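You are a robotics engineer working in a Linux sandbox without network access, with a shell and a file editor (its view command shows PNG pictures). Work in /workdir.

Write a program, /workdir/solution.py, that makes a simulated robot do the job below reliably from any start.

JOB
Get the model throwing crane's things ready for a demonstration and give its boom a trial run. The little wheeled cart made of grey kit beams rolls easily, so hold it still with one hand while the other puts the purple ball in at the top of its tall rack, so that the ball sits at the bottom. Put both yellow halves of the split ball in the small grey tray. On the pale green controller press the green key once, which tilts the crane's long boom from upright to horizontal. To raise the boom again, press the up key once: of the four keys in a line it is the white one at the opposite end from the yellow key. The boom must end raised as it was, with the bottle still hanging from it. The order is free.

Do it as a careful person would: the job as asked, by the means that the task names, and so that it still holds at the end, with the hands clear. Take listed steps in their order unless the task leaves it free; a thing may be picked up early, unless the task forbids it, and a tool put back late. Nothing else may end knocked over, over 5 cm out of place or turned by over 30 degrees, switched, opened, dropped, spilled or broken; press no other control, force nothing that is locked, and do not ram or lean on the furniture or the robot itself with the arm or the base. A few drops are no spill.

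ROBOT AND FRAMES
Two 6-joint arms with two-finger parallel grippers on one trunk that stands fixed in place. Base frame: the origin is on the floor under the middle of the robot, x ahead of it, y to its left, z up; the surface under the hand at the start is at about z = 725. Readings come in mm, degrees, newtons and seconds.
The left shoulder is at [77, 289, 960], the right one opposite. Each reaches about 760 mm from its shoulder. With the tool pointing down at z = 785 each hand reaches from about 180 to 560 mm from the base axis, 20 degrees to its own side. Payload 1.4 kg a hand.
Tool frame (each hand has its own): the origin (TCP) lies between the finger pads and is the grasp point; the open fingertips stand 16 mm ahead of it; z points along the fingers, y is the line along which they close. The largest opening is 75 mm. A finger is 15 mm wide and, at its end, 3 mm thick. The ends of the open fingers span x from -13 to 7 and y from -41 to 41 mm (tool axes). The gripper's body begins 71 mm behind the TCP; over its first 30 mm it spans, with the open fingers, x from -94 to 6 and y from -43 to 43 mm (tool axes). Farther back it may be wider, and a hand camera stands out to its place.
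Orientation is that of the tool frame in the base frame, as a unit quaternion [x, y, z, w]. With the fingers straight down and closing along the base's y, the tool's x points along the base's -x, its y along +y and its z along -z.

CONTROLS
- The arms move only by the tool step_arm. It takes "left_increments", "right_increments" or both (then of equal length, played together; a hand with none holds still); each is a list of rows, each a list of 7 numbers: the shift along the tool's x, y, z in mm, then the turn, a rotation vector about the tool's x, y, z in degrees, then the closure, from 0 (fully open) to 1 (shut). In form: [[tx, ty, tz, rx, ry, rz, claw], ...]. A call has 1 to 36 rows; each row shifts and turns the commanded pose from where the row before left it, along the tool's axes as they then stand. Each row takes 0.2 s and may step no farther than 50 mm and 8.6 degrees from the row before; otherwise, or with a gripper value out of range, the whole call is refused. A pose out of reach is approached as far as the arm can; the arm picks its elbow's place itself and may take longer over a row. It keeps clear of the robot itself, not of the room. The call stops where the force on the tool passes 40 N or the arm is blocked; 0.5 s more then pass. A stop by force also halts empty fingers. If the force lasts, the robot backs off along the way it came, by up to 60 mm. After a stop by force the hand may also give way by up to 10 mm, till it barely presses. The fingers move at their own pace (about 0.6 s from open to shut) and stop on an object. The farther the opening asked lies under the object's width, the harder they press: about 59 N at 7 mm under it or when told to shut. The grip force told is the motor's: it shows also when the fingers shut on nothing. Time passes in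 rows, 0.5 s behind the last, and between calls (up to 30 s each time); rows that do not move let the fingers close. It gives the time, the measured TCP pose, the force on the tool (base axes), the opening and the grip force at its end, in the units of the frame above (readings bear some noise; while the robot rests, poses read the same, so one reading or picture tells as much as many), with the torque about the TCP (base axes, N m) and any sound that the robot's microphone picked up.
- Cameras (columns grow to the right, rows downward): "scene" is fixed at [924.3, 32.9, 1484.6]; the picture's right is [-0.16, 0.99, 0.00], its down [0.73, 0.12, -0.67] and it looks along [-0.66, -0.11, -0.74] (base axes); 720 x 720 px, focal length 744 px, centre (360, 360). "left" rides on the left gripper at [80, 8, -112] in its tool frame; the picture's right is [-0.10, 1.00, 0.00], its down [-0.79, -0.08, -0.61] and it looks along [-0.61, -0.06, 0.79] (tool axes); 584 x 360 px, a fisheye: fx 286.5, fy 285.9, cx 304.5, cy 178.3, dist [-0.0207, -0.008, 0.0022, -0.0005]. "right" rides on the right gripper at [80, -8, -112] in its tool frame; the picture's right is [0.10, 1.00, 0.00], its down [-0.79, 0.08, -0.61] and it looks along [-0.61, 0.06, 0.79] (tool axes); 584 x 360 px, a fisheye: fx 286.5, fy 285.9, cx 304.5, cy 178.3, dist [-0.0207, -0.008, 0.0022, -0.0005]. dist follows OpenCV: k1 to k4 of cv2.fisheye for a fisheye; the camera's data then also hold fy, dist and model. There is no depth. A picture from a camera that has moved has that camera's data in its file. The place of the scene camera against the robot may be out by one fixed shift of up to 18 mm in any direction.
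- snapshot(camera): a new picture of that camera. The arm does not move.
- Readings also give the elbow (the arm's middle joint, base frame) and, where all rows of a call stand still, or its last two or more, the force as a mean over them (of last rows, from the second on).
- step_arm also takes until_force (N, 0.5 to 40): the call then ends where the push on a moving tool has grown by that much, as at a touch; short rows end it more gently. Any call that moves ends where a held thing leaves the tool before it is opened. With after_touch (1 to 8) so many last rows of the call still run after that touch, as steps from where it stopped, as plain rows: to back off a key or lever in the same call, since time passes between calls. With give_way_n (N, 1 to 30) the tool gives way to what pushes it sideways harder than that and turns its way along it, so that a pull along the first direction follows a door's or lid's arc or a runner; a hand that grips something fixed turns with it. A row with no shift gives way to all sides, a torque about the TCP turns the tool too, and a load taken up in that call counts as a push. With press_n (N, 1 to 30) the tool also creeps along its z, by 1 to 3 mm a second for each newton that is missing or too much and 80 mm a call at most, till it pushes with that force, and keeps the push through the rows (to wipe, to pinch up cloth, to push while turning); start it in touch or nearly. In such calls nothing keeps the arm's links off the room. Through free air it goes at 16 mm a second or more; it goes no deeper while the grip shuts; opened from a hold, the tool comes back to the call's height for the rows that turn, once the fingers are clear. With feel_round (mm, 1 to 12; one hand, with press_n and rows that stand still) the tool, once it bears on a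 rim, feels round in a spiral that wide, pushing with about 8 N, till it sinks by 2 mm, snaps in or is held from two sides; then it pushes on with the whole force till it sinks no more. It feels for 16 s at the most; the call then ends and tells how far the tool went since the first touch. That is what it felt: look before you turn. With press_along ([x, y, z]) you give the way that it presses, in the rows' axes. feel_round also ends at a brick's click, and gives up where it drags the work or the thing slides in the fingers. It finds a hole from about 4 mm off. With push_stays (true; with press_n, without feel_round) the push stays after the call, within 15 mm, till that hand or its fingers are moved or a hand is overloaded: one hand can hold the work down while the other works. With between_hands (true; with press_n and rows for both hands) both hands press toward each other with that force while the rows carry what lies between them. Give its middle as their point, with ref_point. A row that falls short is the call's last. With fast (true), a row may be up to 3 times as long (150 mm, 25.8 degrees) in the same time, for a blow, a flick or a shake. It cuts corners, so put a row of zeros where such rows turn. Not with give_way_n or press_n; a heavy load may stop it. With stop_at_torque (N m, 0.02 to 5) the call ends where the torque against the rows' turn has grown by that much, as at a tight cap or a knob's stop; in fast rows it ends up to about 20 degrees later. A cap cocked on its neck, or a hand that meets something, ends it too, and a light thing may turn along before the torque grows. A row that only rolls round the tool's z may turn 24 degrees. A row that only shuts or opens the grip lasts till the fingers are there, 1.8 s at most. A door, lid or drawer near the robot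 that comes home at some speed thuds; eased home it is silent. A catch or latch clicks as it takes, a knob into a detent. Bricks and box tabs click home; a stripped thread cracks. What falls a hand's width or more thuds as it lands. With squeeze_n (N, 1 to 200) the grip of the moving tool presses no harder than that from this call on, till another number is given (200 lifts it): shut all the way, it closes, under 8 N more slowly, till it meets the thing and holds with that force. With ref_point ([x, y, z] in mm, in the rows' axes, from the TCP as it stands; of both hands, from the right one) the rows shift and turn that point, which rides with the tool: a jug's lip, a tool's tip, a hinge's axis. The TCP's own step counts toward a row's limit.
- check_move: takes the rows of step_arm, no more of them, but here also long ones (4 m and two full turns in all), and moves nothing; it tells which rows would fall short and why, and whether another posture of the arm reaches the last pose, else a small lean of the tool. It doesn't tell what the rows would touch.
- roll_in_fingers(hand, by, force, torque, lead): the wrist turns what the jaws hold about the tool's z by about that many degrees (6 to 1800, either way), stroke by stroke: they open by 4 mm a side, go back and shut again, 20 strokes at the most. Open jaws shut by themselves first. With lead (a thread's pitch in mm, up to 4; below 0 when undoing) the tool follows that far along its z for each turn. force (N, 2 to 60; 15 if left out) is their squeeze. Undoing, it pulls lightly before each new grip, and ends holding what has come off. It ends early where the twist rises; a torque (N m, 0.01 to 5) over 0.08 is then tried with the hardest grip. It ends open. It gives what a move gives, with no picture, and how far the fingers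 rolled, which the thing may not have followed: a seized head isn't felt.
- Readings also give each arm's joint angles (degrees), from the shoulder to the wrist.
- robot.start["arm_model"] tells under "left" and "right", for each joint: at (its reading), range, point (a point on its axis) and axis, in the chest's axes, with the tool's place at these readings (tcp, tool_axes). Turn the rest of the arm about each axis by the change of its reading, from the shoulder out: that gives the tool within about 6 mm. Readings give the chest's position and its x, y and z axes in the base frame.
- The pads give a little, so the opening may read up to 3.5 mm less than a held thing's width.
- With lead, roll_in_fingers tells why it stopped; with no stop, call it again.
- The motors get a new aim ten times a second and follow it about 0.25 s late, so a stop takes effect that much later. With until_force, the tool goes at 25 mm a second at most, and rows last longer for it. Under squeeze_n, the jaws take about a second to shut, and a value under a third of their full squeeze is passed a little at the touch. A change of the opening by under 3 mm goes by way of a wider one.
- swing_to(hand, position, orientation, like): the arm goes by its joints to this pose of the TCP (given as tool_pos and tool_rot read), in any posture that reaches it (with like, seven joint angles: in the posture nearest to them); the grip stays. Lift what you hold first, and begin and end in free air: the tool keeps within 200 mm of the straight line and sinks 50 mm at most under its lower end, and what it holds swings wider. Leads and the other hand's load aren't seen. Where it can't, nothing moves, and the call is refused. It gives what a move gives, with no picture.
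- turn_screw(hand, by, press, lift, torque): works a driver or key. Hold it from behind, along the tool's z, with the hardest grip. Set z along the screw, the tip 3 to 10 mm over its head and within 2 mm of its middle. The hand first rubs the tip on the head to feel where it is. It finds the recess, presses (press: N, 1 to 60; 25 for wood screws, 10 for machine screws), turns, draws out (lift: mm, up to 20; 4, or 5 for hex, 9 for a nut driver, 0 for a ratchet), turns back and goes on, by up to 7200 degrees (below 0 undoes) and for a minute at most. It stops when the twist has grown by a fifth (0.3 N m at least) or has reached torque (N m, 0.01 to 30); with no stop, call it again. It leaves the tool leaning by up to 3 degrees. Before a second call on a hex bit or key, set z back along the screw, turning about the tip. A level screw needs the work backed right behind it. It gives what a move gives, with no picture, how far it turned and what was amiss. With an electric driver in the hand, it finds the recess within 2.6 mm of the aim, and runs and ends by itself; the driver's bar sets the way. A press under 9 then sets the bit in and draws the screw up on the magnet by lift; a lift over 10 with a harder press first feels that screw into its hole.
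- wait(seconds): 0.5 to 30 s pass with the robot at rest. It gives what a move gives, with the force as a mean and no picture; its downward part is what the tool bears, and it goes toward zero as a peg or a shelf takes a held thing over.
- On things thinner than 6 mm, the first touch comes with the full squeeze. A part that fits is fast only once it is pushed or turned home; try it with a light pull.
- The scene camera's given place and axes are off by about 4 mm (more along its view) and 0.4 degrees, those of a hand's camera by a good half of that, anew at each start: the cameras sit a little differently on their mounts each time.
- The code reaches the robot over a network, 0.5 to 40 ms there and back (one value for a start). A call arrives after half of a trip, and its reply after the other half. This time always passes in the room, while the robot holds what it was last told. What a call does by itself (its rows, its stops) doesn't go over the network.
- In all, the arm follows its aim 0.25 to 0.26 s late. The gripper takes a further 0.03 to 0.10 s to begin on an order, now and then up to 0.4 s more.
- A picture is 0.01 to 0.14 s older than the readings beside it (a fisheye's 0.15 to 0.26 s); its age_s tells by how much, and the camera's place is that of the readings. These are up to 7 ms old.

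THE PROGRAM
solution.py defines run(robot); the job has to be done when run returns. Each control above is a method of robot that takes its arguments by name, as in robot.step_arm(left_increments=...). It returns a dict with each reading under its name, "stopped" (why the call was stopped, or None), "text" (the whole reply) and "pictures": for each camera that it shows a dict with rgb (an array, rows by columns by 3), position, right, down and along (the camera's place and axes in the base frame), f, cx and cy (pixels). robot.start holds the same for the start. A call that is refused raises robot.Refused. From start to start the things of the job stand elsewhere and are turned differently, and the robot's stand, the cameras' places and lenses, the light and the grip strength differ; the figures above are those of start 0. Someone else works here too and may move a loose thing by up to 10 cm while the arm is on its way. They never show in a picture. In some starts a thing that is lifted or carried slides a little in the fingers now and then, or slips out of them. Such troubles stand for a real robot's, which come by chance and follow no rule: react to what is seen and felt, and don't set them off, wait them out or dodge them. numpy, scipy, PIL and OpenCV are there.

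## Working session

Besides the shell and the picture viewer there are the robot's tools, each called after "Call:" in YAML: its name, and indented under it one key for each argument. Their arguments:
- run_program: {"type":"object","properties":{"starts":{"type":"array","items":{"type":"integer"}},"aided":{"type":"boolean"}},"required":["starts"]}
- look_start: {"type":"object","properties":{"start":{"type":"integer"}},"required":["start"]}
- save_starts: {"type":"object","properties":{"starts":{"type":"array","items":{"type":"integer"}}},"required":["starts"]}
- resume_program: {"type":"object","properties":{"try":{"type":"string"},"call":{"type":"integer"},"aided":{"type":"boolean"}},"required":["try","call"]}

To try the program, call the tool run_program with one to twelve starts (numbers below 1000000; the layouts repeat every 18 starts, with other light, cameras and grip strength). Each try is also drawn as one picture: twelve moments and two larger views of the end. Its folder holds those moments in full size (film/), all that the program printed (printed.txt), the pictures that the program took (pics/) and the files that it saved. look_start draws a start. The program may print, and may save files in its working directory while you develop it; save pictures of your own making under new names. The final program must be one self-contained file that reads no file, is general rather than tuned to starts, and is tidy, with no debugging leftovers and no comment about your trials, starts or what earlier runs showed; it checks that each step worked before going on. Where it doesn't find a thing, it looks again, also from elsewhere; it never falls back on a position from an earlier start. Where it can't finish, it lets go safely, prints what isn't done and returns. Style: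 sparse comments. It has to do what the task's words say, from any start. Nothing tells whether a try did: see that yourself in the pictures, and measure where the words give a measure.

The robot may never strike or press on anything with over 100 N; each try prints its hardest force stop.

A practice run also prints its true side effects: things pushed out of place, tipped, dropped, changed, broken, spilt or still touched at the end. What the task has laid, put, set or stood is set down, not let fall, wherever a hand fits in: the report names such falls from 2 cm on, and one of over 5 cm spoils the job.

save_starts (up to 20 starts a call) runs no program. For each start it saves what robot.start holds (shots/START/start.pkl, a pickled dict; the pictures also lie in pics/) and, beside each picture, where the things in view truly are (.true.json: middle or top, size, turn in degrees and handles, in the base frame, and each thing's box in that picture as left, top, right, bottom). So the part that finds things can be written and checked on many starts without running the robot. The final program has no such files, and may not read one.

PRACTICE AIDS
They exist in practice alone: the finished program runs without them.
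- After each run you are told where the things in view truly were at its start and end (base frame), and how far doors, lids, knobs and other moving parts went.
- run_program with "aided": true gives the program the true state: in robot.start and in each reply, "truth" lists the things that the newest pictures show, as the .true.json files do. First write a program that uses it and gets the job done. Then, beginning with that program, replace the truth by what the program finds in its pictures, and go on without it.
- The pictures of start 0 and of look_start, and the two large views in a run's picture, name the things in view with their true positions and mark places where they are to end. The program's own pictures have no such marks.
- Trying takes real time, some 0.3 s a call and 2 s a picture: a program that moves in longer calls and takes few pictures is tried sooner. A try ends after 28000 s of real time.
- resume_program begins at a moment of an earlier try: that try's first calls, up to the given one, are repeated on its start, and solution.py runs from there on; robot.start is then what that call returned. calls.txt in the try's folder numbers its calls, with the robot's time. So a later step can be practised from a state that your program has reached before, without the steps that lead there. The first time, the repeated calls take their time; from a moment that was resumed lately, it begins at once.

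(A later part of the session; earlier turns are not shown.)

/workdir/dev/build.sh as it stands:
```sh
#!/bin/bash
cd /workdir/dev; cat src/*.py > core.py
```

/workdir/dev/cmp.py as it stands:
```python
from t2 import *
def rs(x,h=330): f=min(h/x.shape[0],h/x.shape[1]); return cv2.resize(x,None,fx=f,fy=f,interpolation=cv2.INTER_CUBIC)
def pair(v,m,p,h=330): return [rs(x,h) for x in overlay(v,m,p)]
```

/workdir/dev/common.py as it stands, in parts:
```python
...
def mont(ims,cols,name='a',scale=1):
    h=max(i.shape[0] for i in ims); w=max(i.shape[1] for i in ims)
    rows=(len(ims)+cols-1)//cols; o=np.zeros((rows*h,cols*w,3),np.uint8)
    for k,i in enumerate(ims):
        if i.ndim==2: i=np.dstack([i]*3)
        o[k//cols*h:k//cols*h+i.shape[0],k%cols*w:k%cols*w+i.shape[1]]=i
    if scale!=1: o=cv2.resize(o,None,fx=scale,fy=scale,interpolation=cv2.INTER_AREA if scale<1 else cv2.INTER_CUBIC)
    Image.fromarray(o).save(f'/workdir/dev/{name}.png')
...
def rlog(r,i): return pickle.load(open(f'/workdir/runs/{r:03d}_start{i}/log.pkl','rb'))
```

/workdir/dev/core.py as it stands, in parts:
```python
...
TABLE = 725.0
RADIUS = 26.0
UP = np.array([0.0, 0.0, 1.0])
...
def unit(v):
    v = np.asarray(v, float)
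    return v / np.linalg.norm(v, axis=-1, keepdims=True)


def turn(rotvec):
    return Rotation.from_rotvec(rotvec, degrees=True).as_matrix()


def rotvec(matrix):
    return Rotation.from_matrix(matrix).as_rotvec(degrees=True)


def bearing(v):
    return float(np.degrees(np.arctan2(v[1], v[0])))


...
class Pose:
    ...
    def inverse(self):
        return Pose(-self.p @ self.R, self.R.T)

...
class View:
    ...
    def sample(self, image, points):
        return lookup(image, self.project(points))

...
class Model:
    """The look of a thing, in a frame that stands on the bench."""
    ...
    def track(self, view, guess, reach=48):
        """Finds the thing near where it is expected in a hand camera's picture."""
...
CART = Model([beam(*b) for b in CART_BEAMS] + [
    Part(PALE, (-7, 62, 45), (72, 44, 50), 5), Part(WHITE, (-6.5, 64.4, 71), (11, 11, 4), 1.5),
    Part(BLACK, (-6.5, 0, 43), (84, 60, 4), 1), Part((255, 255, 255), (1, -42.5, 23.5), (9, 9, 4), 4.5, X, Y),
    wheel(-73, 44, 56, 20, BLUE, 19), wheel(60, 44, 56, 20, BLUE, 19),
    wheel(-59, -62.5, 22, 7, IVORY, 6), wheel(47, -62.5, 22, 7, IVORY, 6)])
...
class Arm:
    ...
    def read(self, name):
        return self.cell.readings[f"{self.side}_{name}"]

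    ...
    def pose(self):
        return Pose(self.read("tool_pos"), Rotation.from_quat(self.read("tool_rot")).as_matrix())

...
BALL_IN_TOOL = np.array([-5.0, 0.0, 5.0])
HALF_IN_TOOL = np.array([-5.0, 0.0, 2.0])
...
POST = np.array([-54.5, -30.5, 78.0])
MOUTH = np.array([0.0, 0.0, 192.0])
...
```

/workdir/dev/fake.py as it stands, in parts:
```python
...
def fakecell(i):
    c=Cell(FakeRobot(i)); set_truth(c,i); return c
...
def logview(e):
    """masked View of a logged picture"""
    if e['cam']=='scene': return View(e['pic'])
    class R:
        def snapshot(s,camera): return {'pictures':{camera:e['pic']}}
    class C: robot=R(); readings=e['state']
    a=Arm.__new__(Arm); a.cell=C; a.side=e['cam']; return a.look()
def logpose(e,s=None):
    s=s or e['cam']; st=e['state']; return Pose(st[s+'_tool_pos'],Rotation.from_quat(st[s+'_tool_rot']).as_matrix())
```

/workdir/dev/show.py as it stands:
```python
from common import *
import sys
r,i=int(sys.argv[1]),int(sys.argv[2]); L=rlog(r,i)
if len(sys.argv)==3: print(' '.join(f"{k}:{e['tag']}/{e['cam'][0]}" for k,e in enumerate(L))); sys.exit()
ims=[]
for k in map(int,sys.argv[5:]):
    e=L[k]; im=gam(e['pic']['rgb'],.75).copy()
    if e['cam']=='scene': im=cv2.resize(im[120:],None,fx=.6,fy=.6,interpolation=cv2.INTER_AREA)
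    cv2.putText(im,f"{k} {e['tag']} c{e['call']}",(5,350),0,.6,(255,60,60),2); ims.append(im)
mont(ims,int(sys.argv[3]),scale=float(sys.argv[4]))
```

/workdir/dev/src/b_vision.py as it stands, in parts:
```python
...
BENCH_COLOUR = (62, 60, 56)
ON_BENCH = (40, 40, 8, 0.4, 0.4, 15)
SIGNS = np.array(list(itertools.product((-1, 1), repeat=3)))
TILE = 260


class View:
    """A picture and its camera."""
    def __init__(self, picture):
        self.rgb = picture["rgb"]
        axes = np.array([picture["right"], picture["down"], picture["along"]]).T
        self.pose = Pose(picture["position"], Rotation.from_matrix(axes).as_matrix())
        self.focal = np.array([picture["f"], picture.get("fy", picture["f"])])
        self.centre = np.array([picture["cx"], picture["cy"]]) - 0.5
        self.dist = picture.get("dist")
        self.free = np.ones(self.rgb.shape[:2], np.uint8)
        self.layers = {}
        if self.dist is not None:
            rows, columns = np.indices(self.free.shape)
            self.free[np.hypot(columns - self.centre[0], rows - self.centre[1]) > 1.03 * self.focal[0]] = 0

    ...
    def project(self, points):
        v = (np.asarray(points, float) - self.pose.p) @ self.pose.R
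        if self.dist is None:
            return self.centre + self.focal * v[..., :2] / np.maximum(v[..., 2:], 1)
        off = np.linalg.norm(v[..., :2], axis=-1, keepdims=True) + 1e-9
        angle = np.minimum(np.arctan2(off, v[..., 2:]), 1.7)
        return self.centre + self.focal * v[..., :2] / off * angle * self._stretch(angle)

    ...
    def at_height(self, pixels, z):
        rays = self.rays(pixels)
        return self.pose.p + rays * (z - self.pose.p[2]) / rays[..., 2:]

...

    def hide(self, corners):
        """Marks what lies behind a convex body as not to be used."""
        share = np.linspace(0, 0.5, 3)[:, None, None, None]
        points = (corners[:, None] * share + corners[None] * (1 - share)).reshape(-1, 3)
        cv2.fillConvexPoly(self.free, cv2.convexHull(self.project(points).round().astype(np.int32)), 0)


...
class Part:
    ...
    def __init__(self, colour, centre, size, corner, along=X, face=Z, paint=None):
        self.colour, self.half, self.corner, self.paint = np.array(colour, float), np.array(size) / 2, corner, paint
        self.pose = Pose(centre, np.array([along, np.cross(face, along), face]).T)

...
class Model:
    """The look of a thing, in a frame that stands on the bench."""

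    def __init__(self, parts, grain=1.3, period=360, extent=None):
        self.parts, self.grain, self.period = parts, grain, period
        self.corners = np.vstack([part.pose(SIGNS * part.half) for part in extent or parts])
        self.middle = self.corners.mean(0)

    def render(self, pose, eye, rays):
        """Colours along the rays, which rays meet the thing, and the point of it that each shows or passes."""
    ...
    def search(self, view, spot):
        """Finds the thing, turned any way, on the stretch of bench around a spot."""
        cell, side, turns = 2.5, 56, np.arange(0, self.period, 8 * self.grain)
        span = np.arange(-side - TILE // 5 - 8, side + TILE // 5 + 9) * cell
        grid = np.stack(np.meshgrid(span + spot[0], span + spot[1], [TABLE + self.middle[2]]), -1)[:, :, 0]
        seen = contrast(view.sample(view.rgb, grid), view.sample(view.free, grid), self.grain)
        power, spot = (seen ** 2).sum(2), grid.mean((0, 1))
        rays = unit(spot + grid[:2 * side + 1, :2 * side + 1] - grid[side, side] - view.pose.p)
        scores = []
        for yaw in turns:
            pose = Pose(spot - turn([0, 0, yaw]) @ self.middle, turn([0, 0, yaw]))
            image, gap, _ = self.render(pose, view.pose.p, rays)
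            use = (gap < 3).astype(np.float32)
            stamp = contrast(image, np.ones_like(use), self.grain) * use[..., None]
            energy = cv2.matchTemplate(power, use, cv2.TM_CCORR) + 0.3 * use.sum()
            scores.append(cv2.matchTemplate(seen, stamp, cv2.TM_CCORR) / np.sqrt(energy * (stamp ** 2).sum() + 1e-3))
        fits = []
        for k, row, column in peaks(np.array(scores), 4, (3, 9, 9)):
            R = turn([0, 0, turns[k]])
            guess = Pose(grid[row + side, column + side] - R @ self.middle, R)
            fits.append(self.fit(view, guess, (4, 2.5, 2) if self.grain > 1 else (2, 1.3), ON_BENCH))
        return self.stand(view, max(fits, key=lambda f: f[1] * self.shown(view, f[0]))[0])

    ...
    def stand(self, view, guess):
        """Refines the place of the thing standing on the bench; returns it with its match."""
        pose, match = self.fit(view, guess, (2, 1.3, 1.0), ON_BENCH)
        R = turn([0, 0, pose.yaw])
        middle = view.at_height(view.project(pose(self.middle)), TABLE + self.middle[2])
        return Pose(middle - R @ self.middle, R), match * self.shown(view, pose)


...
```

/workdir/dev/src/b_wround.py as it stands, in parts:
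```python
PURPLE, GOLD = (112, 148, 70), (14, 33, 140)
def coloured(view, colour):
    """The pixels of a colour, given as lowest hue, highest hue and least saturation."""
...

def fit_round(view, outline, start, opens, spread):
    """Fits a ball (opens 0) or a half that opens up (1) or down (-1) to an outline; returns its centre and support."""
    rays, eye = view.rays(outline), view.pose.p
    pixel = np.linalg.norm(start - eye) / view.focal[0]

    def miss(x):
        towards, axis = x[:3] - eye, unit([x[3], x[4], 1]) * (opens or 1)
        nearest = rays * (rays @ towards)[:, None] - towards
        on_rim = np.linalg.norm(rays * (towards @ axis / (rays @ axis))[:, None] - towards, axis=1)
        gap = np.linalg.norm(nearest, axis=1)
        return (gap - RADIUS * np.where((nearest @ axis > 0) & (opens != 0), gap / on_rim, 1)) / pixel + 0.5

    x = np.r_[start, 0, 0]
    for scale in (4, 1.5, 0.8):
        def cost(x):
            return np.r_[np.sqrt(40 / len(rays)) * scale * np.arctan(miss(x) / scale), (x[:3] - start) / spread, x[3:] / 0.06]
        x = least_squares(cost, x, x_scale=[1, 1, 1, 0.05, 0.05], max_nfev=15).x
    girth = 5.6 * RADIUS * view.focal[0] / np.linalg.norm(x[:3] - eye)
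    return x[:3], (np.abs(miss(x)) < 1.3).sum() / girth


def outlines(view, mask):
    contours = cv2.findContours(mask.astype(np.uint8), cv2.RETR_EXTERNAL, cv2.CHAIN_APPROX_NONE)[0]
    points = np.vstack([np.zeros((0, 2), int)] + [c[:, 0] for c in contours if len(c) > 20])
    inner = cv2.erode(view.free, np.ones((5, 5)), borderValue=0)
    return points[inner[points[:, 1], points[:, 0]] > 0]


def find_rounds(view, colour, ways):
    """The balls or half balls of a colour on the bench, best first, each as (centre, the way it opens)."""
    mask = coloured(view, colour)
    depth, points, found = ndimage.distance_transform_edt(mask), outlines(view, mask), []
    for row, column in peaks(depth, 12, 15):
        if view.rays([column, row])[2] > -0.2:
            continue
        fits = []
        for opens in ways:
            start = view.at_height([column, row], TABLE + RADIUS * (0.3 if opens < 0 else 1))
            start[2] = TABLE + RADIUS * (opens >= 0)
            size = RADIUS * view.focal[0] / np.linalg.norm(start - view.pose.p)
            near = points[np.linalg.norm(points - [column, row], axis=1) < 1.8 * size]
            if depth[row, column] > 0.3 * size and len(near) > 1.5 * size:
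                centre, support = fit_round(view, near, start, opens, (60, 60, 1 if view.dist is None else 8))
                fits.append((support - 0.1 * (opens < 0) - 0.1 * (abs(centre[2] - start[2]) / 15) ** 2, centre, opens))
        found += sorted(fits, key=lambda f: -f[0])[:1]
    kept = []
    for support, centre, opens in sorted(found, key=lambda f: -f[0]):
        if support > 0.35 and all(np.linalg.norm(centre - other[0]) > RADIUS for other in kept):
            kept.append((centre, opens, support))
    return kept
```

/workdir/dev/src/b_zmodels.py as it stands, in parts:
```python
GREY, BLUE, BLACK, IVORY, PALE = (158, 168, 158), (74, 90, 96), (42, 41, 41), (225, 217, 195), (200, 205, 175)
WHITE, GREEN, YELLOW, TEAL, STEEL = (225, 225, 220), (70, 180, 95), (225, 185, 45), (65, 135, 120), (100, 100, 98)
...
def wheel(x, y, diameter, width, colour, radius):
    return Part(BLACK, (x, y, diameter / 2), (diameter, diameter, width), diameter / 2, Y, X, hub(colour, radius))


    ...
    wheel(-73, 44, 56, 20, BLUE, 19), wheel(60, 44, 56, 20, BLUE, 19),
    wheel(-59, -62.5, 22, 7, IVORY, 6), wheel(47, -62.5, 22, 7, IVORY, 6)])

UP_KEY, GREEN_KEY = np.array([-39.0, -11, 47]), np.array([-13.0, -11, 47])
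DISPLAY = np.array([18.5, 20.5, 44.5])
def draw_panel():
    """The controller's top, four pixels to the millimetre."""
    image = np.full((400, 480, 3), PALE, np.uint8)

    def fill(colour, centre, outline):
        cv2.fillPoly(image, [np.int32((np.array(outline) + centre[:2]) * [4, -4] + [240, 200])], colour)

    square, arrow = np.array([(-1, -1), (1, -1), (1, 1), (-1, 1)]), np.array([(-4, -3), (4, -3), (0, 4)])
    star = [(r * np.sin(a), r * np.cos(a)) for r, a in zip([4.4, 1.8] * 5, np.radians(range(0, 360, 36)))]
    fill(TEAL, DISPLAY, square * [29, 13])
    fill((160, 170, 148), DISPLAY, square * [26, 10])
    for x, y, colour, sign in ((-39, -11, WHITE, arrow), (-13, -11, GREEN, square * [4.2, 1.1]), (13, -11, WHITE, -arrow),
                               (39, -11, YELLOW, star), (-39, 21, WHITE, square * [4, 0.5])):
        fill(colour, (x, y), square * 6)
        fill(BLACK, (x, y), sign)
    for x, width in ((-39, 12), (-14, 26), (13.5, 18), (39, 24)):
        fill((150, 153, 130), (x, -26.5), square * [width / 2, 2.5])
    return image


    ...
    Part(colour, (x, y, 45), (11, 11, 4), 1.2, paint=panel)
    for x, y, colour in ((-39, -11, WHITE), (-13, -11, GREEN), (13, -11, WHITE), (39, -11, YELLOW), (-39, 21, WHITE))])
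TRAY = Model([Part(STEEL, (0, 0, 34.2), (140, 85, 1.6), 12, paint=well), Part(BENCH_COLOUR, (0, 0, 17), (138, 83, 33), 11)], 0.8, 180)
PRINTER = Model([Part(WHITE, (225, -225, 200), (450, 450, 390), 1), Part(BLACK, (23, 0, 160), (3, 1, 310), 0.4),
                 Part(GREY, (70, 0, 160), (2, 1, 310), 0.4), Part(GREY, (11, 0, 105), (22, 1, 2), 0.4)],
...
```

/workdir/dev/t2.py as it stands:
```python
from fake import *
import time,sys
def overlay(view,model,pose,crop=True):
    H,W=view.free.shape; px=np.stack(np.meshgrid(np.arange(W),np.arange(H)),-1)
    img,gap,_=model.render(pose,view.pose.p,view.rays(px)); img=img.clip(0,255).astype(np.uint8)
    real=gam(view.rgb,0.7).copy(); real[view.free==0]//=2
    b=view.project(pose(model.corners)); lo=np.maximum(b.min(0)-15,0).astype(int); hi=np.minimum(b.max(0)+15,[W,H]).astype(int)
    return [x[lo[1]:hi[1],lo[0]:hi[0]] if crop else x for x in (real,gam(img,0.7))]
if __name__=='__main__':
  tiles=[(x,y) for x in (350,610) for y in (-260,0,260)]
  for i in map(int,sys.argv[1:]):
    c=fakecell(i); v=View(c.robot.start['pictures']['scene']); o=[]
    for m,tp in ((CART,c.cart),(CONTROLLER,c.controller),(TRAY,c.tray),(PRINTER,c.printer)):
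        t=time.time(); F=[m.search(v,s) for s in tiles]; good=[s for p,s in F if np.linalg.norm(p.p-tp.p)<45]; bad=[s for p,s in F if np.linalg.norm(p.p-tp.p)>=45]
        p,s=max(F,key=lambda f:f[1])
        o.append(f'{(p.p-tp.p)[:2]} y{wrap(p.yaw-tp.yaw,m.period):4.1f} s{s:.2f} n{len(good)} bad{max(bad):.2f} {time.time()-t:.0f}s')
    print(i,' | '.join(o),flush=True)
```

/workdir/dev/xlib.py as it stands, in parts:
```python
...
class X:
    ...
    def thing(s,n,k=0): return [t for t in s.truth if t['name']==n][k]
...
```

```bash
cd /workdir/dev; python - <<'E'
s=open('src/b_vision.py').read()
s=s.replace('''            image, gap, _ = self.render(pose, view.pose.p, rays)
            use = (gap < 3).astype(np.float32)
''','''            image, gap, points = self.render(pose, view.pose.p, rays)
            use = ((gap < 3) & (points[..., 2] < 85)).astype(np.float32)
''')
s=s.replace('''span + spot[1], [TABLE + self.middle[2]]), -1)''','''span + spot[1], [TABLE + level[2]]), -1)''')
s=s.replace('''        span = np.arange(-side''','''        level = self.corners[self.corners[:, 2] < 85].mean(0)
        span = np.arange(-side''')
s=s.replace("pose = Pose(spot - turn([0, 0, yaw]) @ self.middle,","pose = Pose(spot - turn([0, 0, yaw]) @ level,")
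s=s.replace("guess = Pose(grid[row + side, column + side] - R @ self.middle, R)","guess = Pose(grid[row + side, column + side] - R @ level, R)")
s=s.replace("(4, 2.5, 2) if self.grain > 1 else (2, 1.3)","(4, 4, 2.5, 2) if self.grain > 1 else (2, 1.3)")
open('src/b_vision.py','w').write(s)
E
./build.sh; cat > t8.py <<'E'
from fake import *
import sys,time
for i in map(int,sys.argv[1:]):
    c=fakecell(i); v=View(c.robot.start['pictures']['scene']); o=[]; t=time.time()
    for d in ((0,0),(110,110),(-110,110),(110,-110),(-110,-110)):
        p,s=CART.search(v,c.cart.p[:2]+d); o.append(f'{np.linalg.norm(p.p-c.cart.p):4.0f}/{s:.2f}')
    print(i,*o,round(time.time()-t),flush=True)
E
export OMP_NUM_THREADS=1; (timeout 500 python t8.py 0 3 7 8 > o1.txt &  timeout 500 python t8.py 9 14 16 13 > o2.txt; wait); cat o1.txt o2.txt
```

```text
0    7/0.50    7/0.50    7/0.50    7/0.50    7/0.50 30
3    7/0.54    7/0.54    7/0.55  203/0.20    7/0.54 28
7    9/0.53    9/0.53    9/0.53  178/0.16    9/0.54 28
8    4/0.53    4/0.53  160/0.05    4/0.53    4/0.53 30
9   11/0.53   10/0.53   11/0.53   10/0.53  174/0.09 36
14   12/0.51   12/0.51   12/0.51   12/0.51   12/0.51 29
16   14/0.58   14/0.58   14/0.58   14/0.58   14/0.58 25
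13    6/0.55    6/0.55    6/0.55    6/0.55    6/0.55 26
```

```bash
cd /workdir/dev
python show.py 8 1; python show.py 7 0; cat > t9.py <<'E'
from cmp import *
ims=[]
for r,i in ((7,0),(8,1),(5,0),(5,3),(5,16)):
    c=fakecell(i); L=[e for e in rlog(r,i) if e['cam']=='left' and e['tag'].startswith('key')][:3]
    for e in L[:2]:
        v=logview(e); p,s=CONTROLLER.track(v,c.controller); print(r,i,e['tag'],round(s,2),p(GREEN_KEY)-c.controller(GREEN_KEY),rotvec(p.R@c.controller.R.T),np.linalg.norm(v.pose.p-p(GREEN_KEY)).round())
        a,b=np.meshgrid(np.arange(-62,62,.2),np.arange(46,-46,-.2))
        im=v.sample(v.rgb,p(np.stack([a,b,0*a+47],-1))).copy(); im2=v.sample(v.rgb,p(np.stack([a,b,0*a+44],-1))).copy()
        m=(np.abs(b+11)<8); im2[m]=im[m]
        for x in (-54,-39,-13,13,39,54): im2[::4,int((x+62)*5)]=(255,0,0)
        for y in (-38,-11,38): im2[int((46-y)*5),::4]=(255,0,0)
        ims.append(im2)
mont(ims[:9],3)
E
python t9.py
```

```text
0:key/l 1:key/l 2:after/l 3:key/l 4:key/l 5:after/l
0:pick/l 1:pick/l 2:open/l 3:shut/l 4:up/l 5:tray/l 6:put/l 7:let/l 8:left/l 9:pick/l 10:pick/l 11:open/l 12:shut/l 13:up/l 14:tray/l 15:put/l 16:let/l 17:left/l 18:key/l 19:key/l 20:key8/l 21:down/l 22:down/l 23:down/l 24:down/l 25:after/l 26:after/s 27:after/l 28:after/s 29:after/l 30:after/s 31:key/l 32:key/l 33:key8/l 34:down/l 35:down/l 36:down/l 37:down/l 38:down/l 39:after/l 40:after/s 41:after/l 42:after/s 43:after/l 44:after/s 45:hold/l 46:hold2/l 47:held/l 48:pick/r 49:pick/r 50:open/r 51:shut/r 52:up/r 53:drop/r 54:drop/s 55:drop2/r 56:drop2/l 57:dropped/r 58:dropped/l 59:dropped2/r 60:free/l 61:end/s
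7 0 key 0.67 [ 1.5 -8.4 22.1] [-5.2 -4.3  1. ] 199.0
7 0 key 0.61 [-1.1 -9.7 20.3] [-4.9 -4.2  1.1] 171.0
8 1 key 0.62 [-6.2 -6.8 19.9] [-4.3 -2.9  1.2] 197.0
8 1 key 0.55 [ -8.8 -10.6  18.4] [-3.7 -3.4  1.5] 172.0
5 0 key 0.68 [ 12.6 -14.4  30.3] [-5.  -5.4  1.5] 201.0
5 0 key2 0.59 [-2.3 -7.6 12.3] [-3.2 -3.2  1.7] 171.0
5 3 key 0.78 [ 0.8  8.  -4.8] [-0.3  2.  -1.2] 224.0
5 3 key2 0.75 [ 2.8  7.1 -2.1] [-1.   2.4 -1.4] 192.0
5 16 key 0.77 [-0.2 -4.1 10.5] [-3.8 -1.8  0.9] 211.0
5 16 key2 0.67 [-3.  -3.   7.2] [-3.  -1.7  1.2] 183.0
```

View /workdir/dev/a.png

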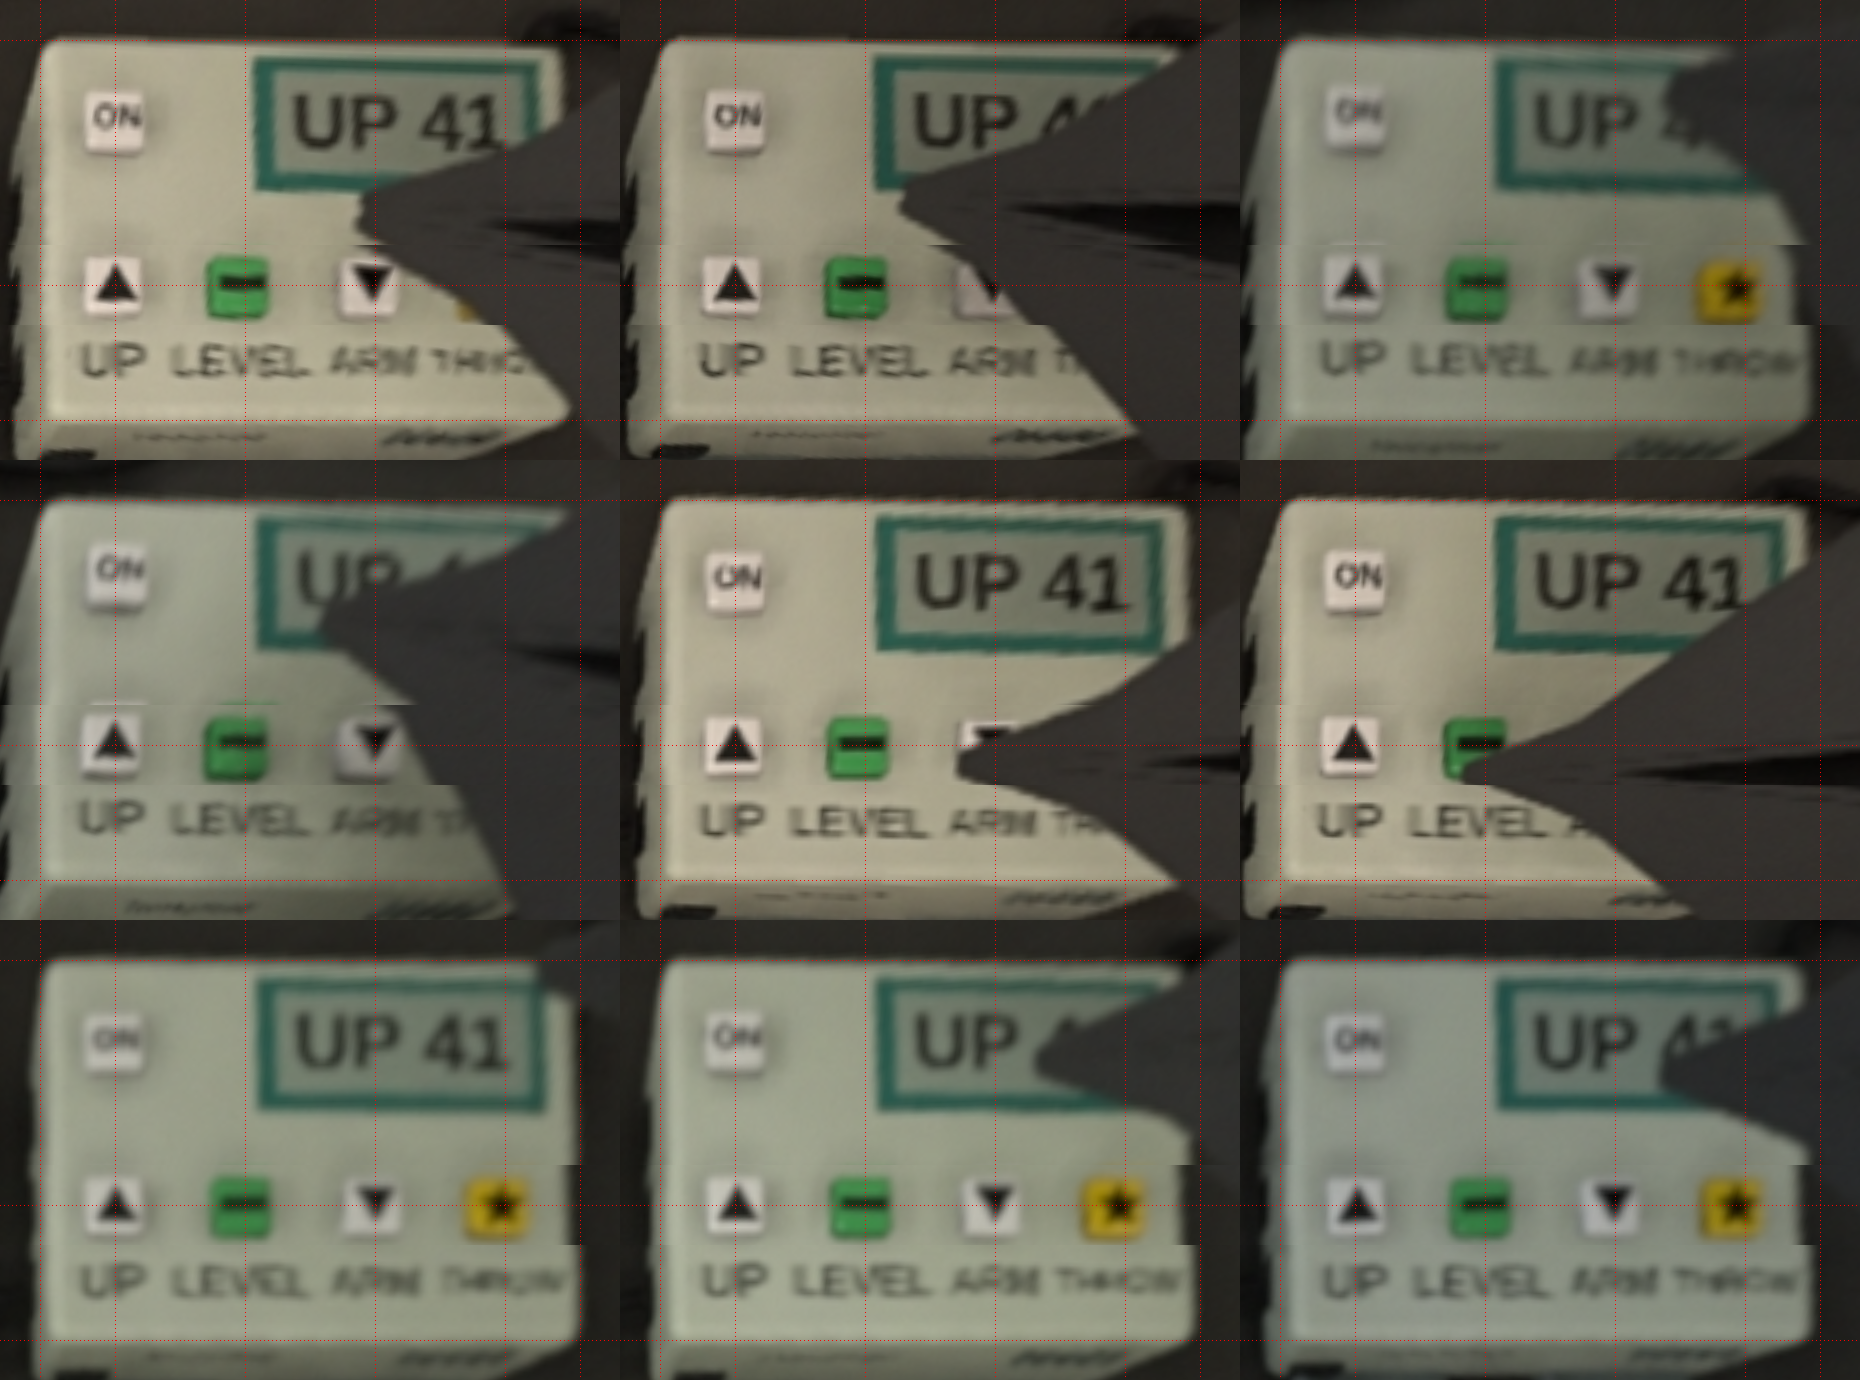

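```bash
cd /workdir/dev; python - <<'E'
import re
s=open('src/b_zmodels.py').read()
s=s.replace("np.array([-13.0, -11, 47])","np.array([-13.5, -11, 47])")
s=s.replace("(-13, -11, GREEN","(-13.5, -11, GREEN").replace("(13, -11, WHITE","(12, -11, WHITE").replace("(39, -11, YELLOW","(37.5, -11, YELLOW")
a=s.index('PRINTER = ')
open('printer_model.txt','w').write(s[a:]); s=s[:a]
open('src/b_zmodels.py','w').write(s)

s=open('src/b_vision.py').read()
s=s.replace("ON_BENCH = (40, 40, 8, 0.4, 0.4, 15)\n","").replace("TILE = 260\n","")
s=s.replace('''        self.layers = {}
''','''        self.layers = {}
        self.slack = (40, 40, 8, 0.05, 0.05, 15) if self.dist is None else (40, 40, 20, 3, 3, 15)
''')
s=s.replace("ON_BENCH","view.slack").replace("span = np.arange(-side - TILE // 5 - 8, side + TILE // 5 + 9) * cell","span = np.arange(-side - 46, side + 47) * cell")
s=s.replace('''        R = turn([0, 0, pose.yaw])
        middle = view.at_height(view.project(pose(self.middle)), TABLE + self.middle[2])
        return''','''        upright = Rotation.align_vectors([UP], [pose.R[:, 2]])[0].as_matrix()
        eye, R = view.pose.p, turn([0, 0, bearing(upright @ pose.R[:, 0])])
        ray = upright @ (pose(self.middle) - eye)
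        middle = eye + ray * (TABLE + self.middle[2] - eye[2]) / ray[2]
        return''')
s=s.replace('''    def __init__(self, parts, grain=1.3, period=360, extent=None):
        self.parts, self.grain, self.period = parts, grain, period
        self.corners = np.vstack([part.pose(SIGNS * part.half) for part in extent or parts])
''','''    def __init__(self, parts, sure, grain=1.3, period=360):
        self.parts, self.sure, self.grain, self.period = parts, sure, grain, period
        self.corners = np.vstack([part.pose(SIGNS * part.half) for part in parts])
''')
s=s.replace('"""The look of a thing, in a frame that stands on the bench."""','"""The look of a thing, in a frame that stands on the bench; a match of sure or more is the thing."""')
s=s.replace('''    def hide(self, corners):''','''    def hide_ball(self, centre, radius):
        self.hide(centre + radius * unit([v for v in itertools.product((-1, 0, 1), repeat=3) if any(v)]))

    def hide(self, corners):''')
open('src/b_vision.py','w').write(s)
s=open('src/b_zmodels.py').read()
s=s.replace("wheel(47, -62.5, 22, 7, IVORY, 6)])","wheel(47, -62.5, 22, 7, IVORY, 6)], 0.33)")
s=s.replace("(-39, 21, WHITE))])","(-39, 21, WHITE))], 0.49)").replace("11)], 0.8, 180)","11)], 0.5, 0.8, 180)")
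open('src/b_zmodels.py','w').write(s)

s=open('src/b_wround.py').read()
a=s.index('def fit_round'); b=s.index('def outlines')
s=s[:a]+'''def fit_round(view, outline, start, opens, spread):
    """Fits a ball (opens is zero) or a half that opens that way to an outline; returns its centre and support."""
    rays, eye = view.rays(outline), view.pose.p
    pixel = np.linalg.norm(start - eye) / view.focal[0]

    def miss(x):
        towards, axis = x[:3] - eye, turn([x[3], x[4], 0]) @ opens
        nearest = rays * (rays @ towards)[:, None] - towards
        on_rim = np.linalg.norm(rays * (towards @ axis / (rays @ axis + 1e-9))[:, None] - towards, axis=1)
        gap = np.linalg.norm(nearest, axis=1)
        return (gap - RADIUS * np.where(nearest @ axis > 0, gap / on_rim, 1)) / pixel + 0.5

    x = first = np.r_[start, 0, 0]
    for scale in (4, 1.5, 0.8):
        def cost(x):
            return np.r_[np.sqrt(40 / len(rays)) * scale * np.arctan(miss(x) / scale), (x - first) / spread]
        x = least_squares(cost, x, x_scale=[1, 1, 1, 3, 3], max_nfev=15).x
    girth = 5.6 * RADIUS * view.focal[0] / np.linalg.norm(x[:3] - eye)
    return x[:3], (np.abs(miss(x)) < 1.3).sum() / girth


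'''+s[b:]
s=s.replace("fit_round(view, near, start, opens, (60, 60, 1 if view.dist is None else 8))","fit_round(view, near, start, opens * UP, (60, 60, 1 if view.dist is None else 8, 3.5, 3.5))")
open('src/b_wround.py','w').write(s)
E
./build.sh; cat > t10.py <<'E'
from cmp import *
L=rlog(7,0); c=fakecell(0); ims=[]
def held(v,P,col,it,ax):
    pts=outlines(v,coloured(v,col)); st=P(it); size=RADIUS*v.focal[0]/np.linalg.norm(st-v.pose.p)
    pts=pts[np.linalg.norm(pts-v.project(st),axis=1)<1.6*size]
    ce,s=fit_round(v,pts,st,ax,(6,6,6,12,12)); return P.inverse()(ce),round(s,2),len(pts)
for k in (0,1,2,3,4,5,6,7,8,9,10,11,12,13,14,15,16,17,48,49,50,51,52,53,55):
    e=L[k]; v=logview(e); P=logpose(e); col,ways,it,ax=(GOLD,(1,),HALF_IN_TOOL,UP) if k<20 else (PURPLE,(0,),BALL_IN_TOOL,0*UP)
    o=[k,e['tag'],[(str(P.inverse()(x[0])),round(x[2],2)) for x in find_rounds(v,col,ways)]]
    if e['tag'] in('open','shut','up','tray','put','drop','drop2'):
        h=held(v,P,col,it,ax); o.append(h); v.hide_ball(P(h[0]),RADIUS+4)
    if e['tag'] in('tray','put','let','left'):
        p,s=TRAY.track(v,c.tray); o+=[round(s,2),p([0,0,30])-c.tray([0,0,30]),rotvec(p.R@c.tray.R.T)]
        if k in(5,15): ims+=overlay(v,TRAY,p,False)
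    if e['tag'] in('drop','drop2'):
        p,s=CART.track(v,c.cart); o+=[round(s,2),p(MOUTH)-c.cart(MOUTH),rotvec(p.R@c.cart.R.T)]; ims+=overlay(v,CART,p,False)
    print(*o)
for k in (45,46,47,57,59,60):
    e=L[k]; v=logview(e); p,s=CART.track(v,c.cart); print(k,e['tag'],round(s,2),p(POST)-c.cart(POST),rotvec(p.R@c.cart.R.T),logpose(e).inverse()(p(POST)))
    if k in(45,59): ims+=overlay(v,CART,p,False)
mont(ims,4,scale=.8)
E
python t10.py
```

```text
0 pick [('[ 11.1 -11.6  55.4]', np.float64(0.63))]
1 pick [('[ 3.1  1.7 35.6]', np.float64(0.71))]
2 open [('[-5.4  5.2  7.3]', np.float64(0.62))] (array([-5.3,  5.2,  7.3]), np.float64(0.64), 285)
3 shut [('[-4.7 -1.2  2.6]', np.float64(0.48))] (array([-5. , -1.1,  3.1]), np.float64(0.49), 185)
4 up [] (array([-6.2, -0.7,  3.6]), np.float64(0.55), 162)
5 tray [('[  -5.5 -130.9   35.4]', np.float64(0.62))] (array([-6.1, -0.2,  2.3]), np.float64(0.55), 163) 0.66 [  0.9 -15.7   7. ] [-1.5 -4.2  1.6]
6 put [('[ -19.4 -127.1    1.5]', np.float64(0.58)), ('[-6.6 -0.4  3.2]', np.float64(0.5))] (array([-6.6, -0.4,  3.2]), np.float64(0.53), 162) 0.61 [ 1.  -6.7 -3.5] [-1.6 -1.3  4.1]
7 let [('[-7.3 -0.7  3. ]', np.float64(0.69)), ('[ -20.4 -126.9    0.8]', np.float64(0.61))] 0.42 [ 1.3 -4.9 -5.8] [-1.9 -0.2  4.6]
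8 left [('[ 7.9 -5.9 38.9]', np.float64(0.83)), ('[  -8.7 -134.5   32.5]', np.float64(0.61))] 0.39 [ -4.9 -14.    3.7] [-4.2 -0.8  0.6]
9 pick [('[ 38.2 -64.8  38.1]', np.float64(0.87))]
10 pick [('[ 3.5 -4.  27.9]', np.float64(0.83)), ('[82.  77.6  2.2]', np.float64(0.36))]
11 open [('[-1.9 -0.2  2.8]', np.float64(0.82))] (array([-2. , -0.2,  3. ]), np.float64(0.87), 261)
12 shut [('[-3.3  0.7 -0.1]', np.float64(0.52)), ('[ 74.7  79.9 -32. ]', np.float64(0.37))] (array([-3.7,  0.6,  0.6]), np.float64(0.57), 172)
13 up [('[79.2 79.7 10. ]', np.float64(0.39))] (array([-3.3,  0.1,  0.4]), np.float64(0.56), 170)
14 tray [('[59.7 -1.4 32.2]', np.float64(0.61))] (array([-4.1, -0.4,  3.1]), np.float64(0.57), 176) 0.48 [10.9 -0.8  4.4] [ 0.4 -1.3 -0.2]
15 put [('[ 42.8   1.1 -18.3]', np.float64(0.65))] (array([-1.9, -1.2, -0.7]), np.float64(0.31), 155) 0.32 [  3.4 -11.   -1.6] [-0.1 -0.5 -1.6]
16 let [('[ 42.2  -1.7 -19.8]', np.float64(0.64)), ('[-5.8 -1.4  0.9]', np.float64(0.44))] 0.22 [ 6.4 -5.2  4.2] [-0.6 -1.6 -0.1]
17 left [('[ 8.1 -5.3 36.3]', np.float64(0.64)), ('[55.7 -8.  16. ]', np.float64(0.51))] 0.36 [ 5.7 -5.2  4.2] [-2.6 -1.3  0.3]
48 pick [('[11.1  0.4 78.8]', np.float64(1.0))]
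49 pick [('[ 0.9  0.4 38.8]', np.float64(0.99))]
50 open [('[-9.8  2.2  8.4]', np.float64(0.62))] (array([-9.5,  2.1,  8. ]), np.float64(0.64), 291)
51 shut [] (array([-14.2,   2.7,  15.2]), np.float64(0.37), 184)
52 up [] (array([-13.7,   2.8,  13.7]), np.float64(0.45), 181)
53 drop [] (array([-17.9,   1.2,  21.1]), np.float64(0.33), 229) 0.68 [14.3 -2.4 -0.9] [ 0.6  4.8 -1.2]
55 drop2 [] (array([-19.4,   2.5,  23.7]), np.float64(0.44), 241) 0.6 [15.8 -3.3 -1.6] [ 0.8  4.6 -1.3]
45 hold 0.51 [-7.4 -9.6 20.7] [-3.5 -1.1 -0. ] [-29.4  -5.4  53.9]
46 hold2 0.32 [-9.8 -4.9 17.7] [-9.  -1.9 -0.2] [-12.1  -8.1  -8. ]
47 held 0.5 [ 0.3 -9.9 20. ] [-4.4  0.2  0.7] [-18.7   1.   -3.3]
57 dropped 0.56 [ 8.1 -1.3  2.8] [ 0.8  4.8 -1.4] [-62.2  -4.2 117.1]
59 dropped2 0.63 [ 6.2 -1.   3.1] [ 0.6  5.  -1.3] [-64.4  -8.6 154.7]
60 free 0.55 [ 8.1 -9.3 21. ] [-3.9 -1.3  1.5] [-25.3   9.4  51.8]
```

View /workdir/dev/a.png

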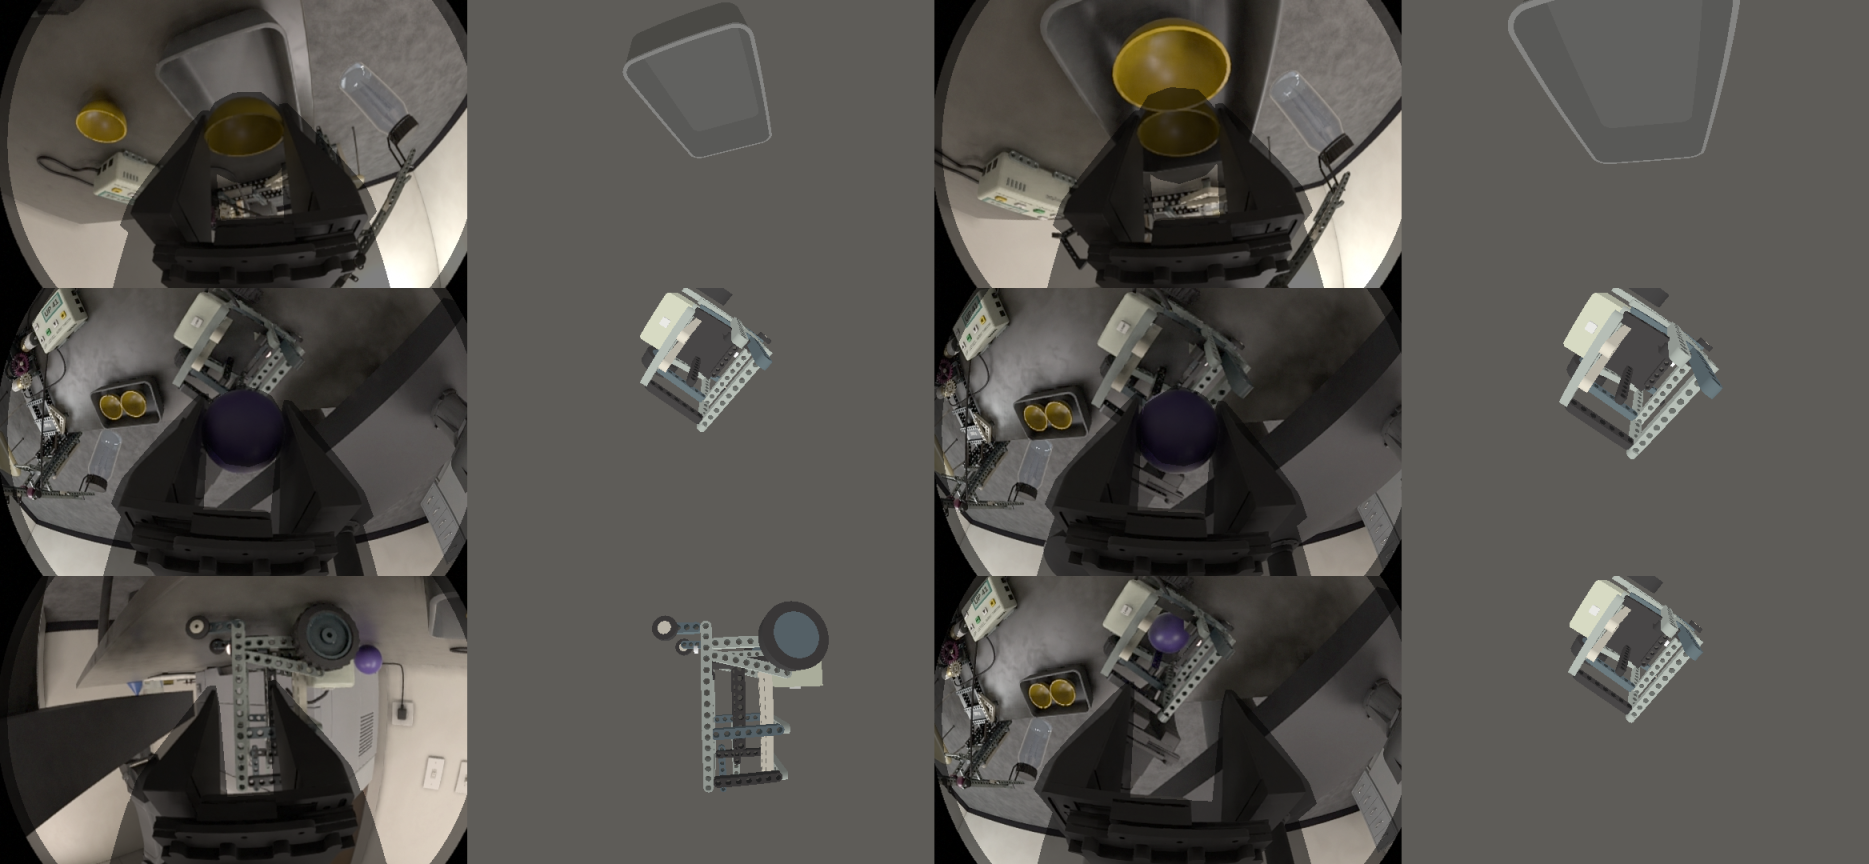

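```bash
cd /workdir/dev; cat > t11.py <<'E'
from cmp import *
L=rlog(7,0); ims=[]
for k in (50,51,53,55,12,15):
    e=L[k]; v=logview(e); P=logpose(e); col,it=(GOLD,HALF_IN_TOOL) if k<20 else (PURPLE,BALL_IN_TOOL)
    im=gam(v.rgb,.5).copy(); m=coloured(v,col)
    u,w=v.project(P(it)).astype(int); im=cv2.resize(im,None,fx=3,fy=3,interpolation=cv2.INTER_CUBIC)
    for p in outlines(v,m): cv2.circle(im,tuple(int(x) for x in p*3+1),1,(255,0,0),-1)
    d=np.linalg.norm(P(it)-v.pose.p); cv2.circle(im,(int(u*3+1),int(w*3+1)),int(3*286*np.arcsin(26/d)),(0,255,0),1)
    ims.append(im[(w-85)*3:(w+85)*3,(u-95)*3:(u+95)*3])
    if k==55: print(v.rgb[w-50:w+60:8,u].tolist()); print(v.rgb[w,u-64:u+70:8].tolist())
mont(ims,3)
E
python t11.py
```

```text
[[20, 21, 21], [27, 22, 36], [27, 19, 43], [29, 22, 47], [32, 26, 48], [34, 27, 47], [36, 30, 49], [34, 27, 46], [30, 23, 41], [26, 19, 36], [21, 14, 31], [15, 9, 27], [16, 12, 23], [22, 19, 24]]
[[22, 20, 19], [7, 5, 10], [4, 3, 7], [18, 14, 27], [31, 23, 41], [36, 28, 47], [35, 27, 46], [37, 30, 49], [37, 31, 49], [33, 26, 45], [30, 25, 45], [31, 24, 42], [28, 21, 39], [19, 14, 29], [8, 6, 14], [7, 6, 8], [23, 22, 20]]
```

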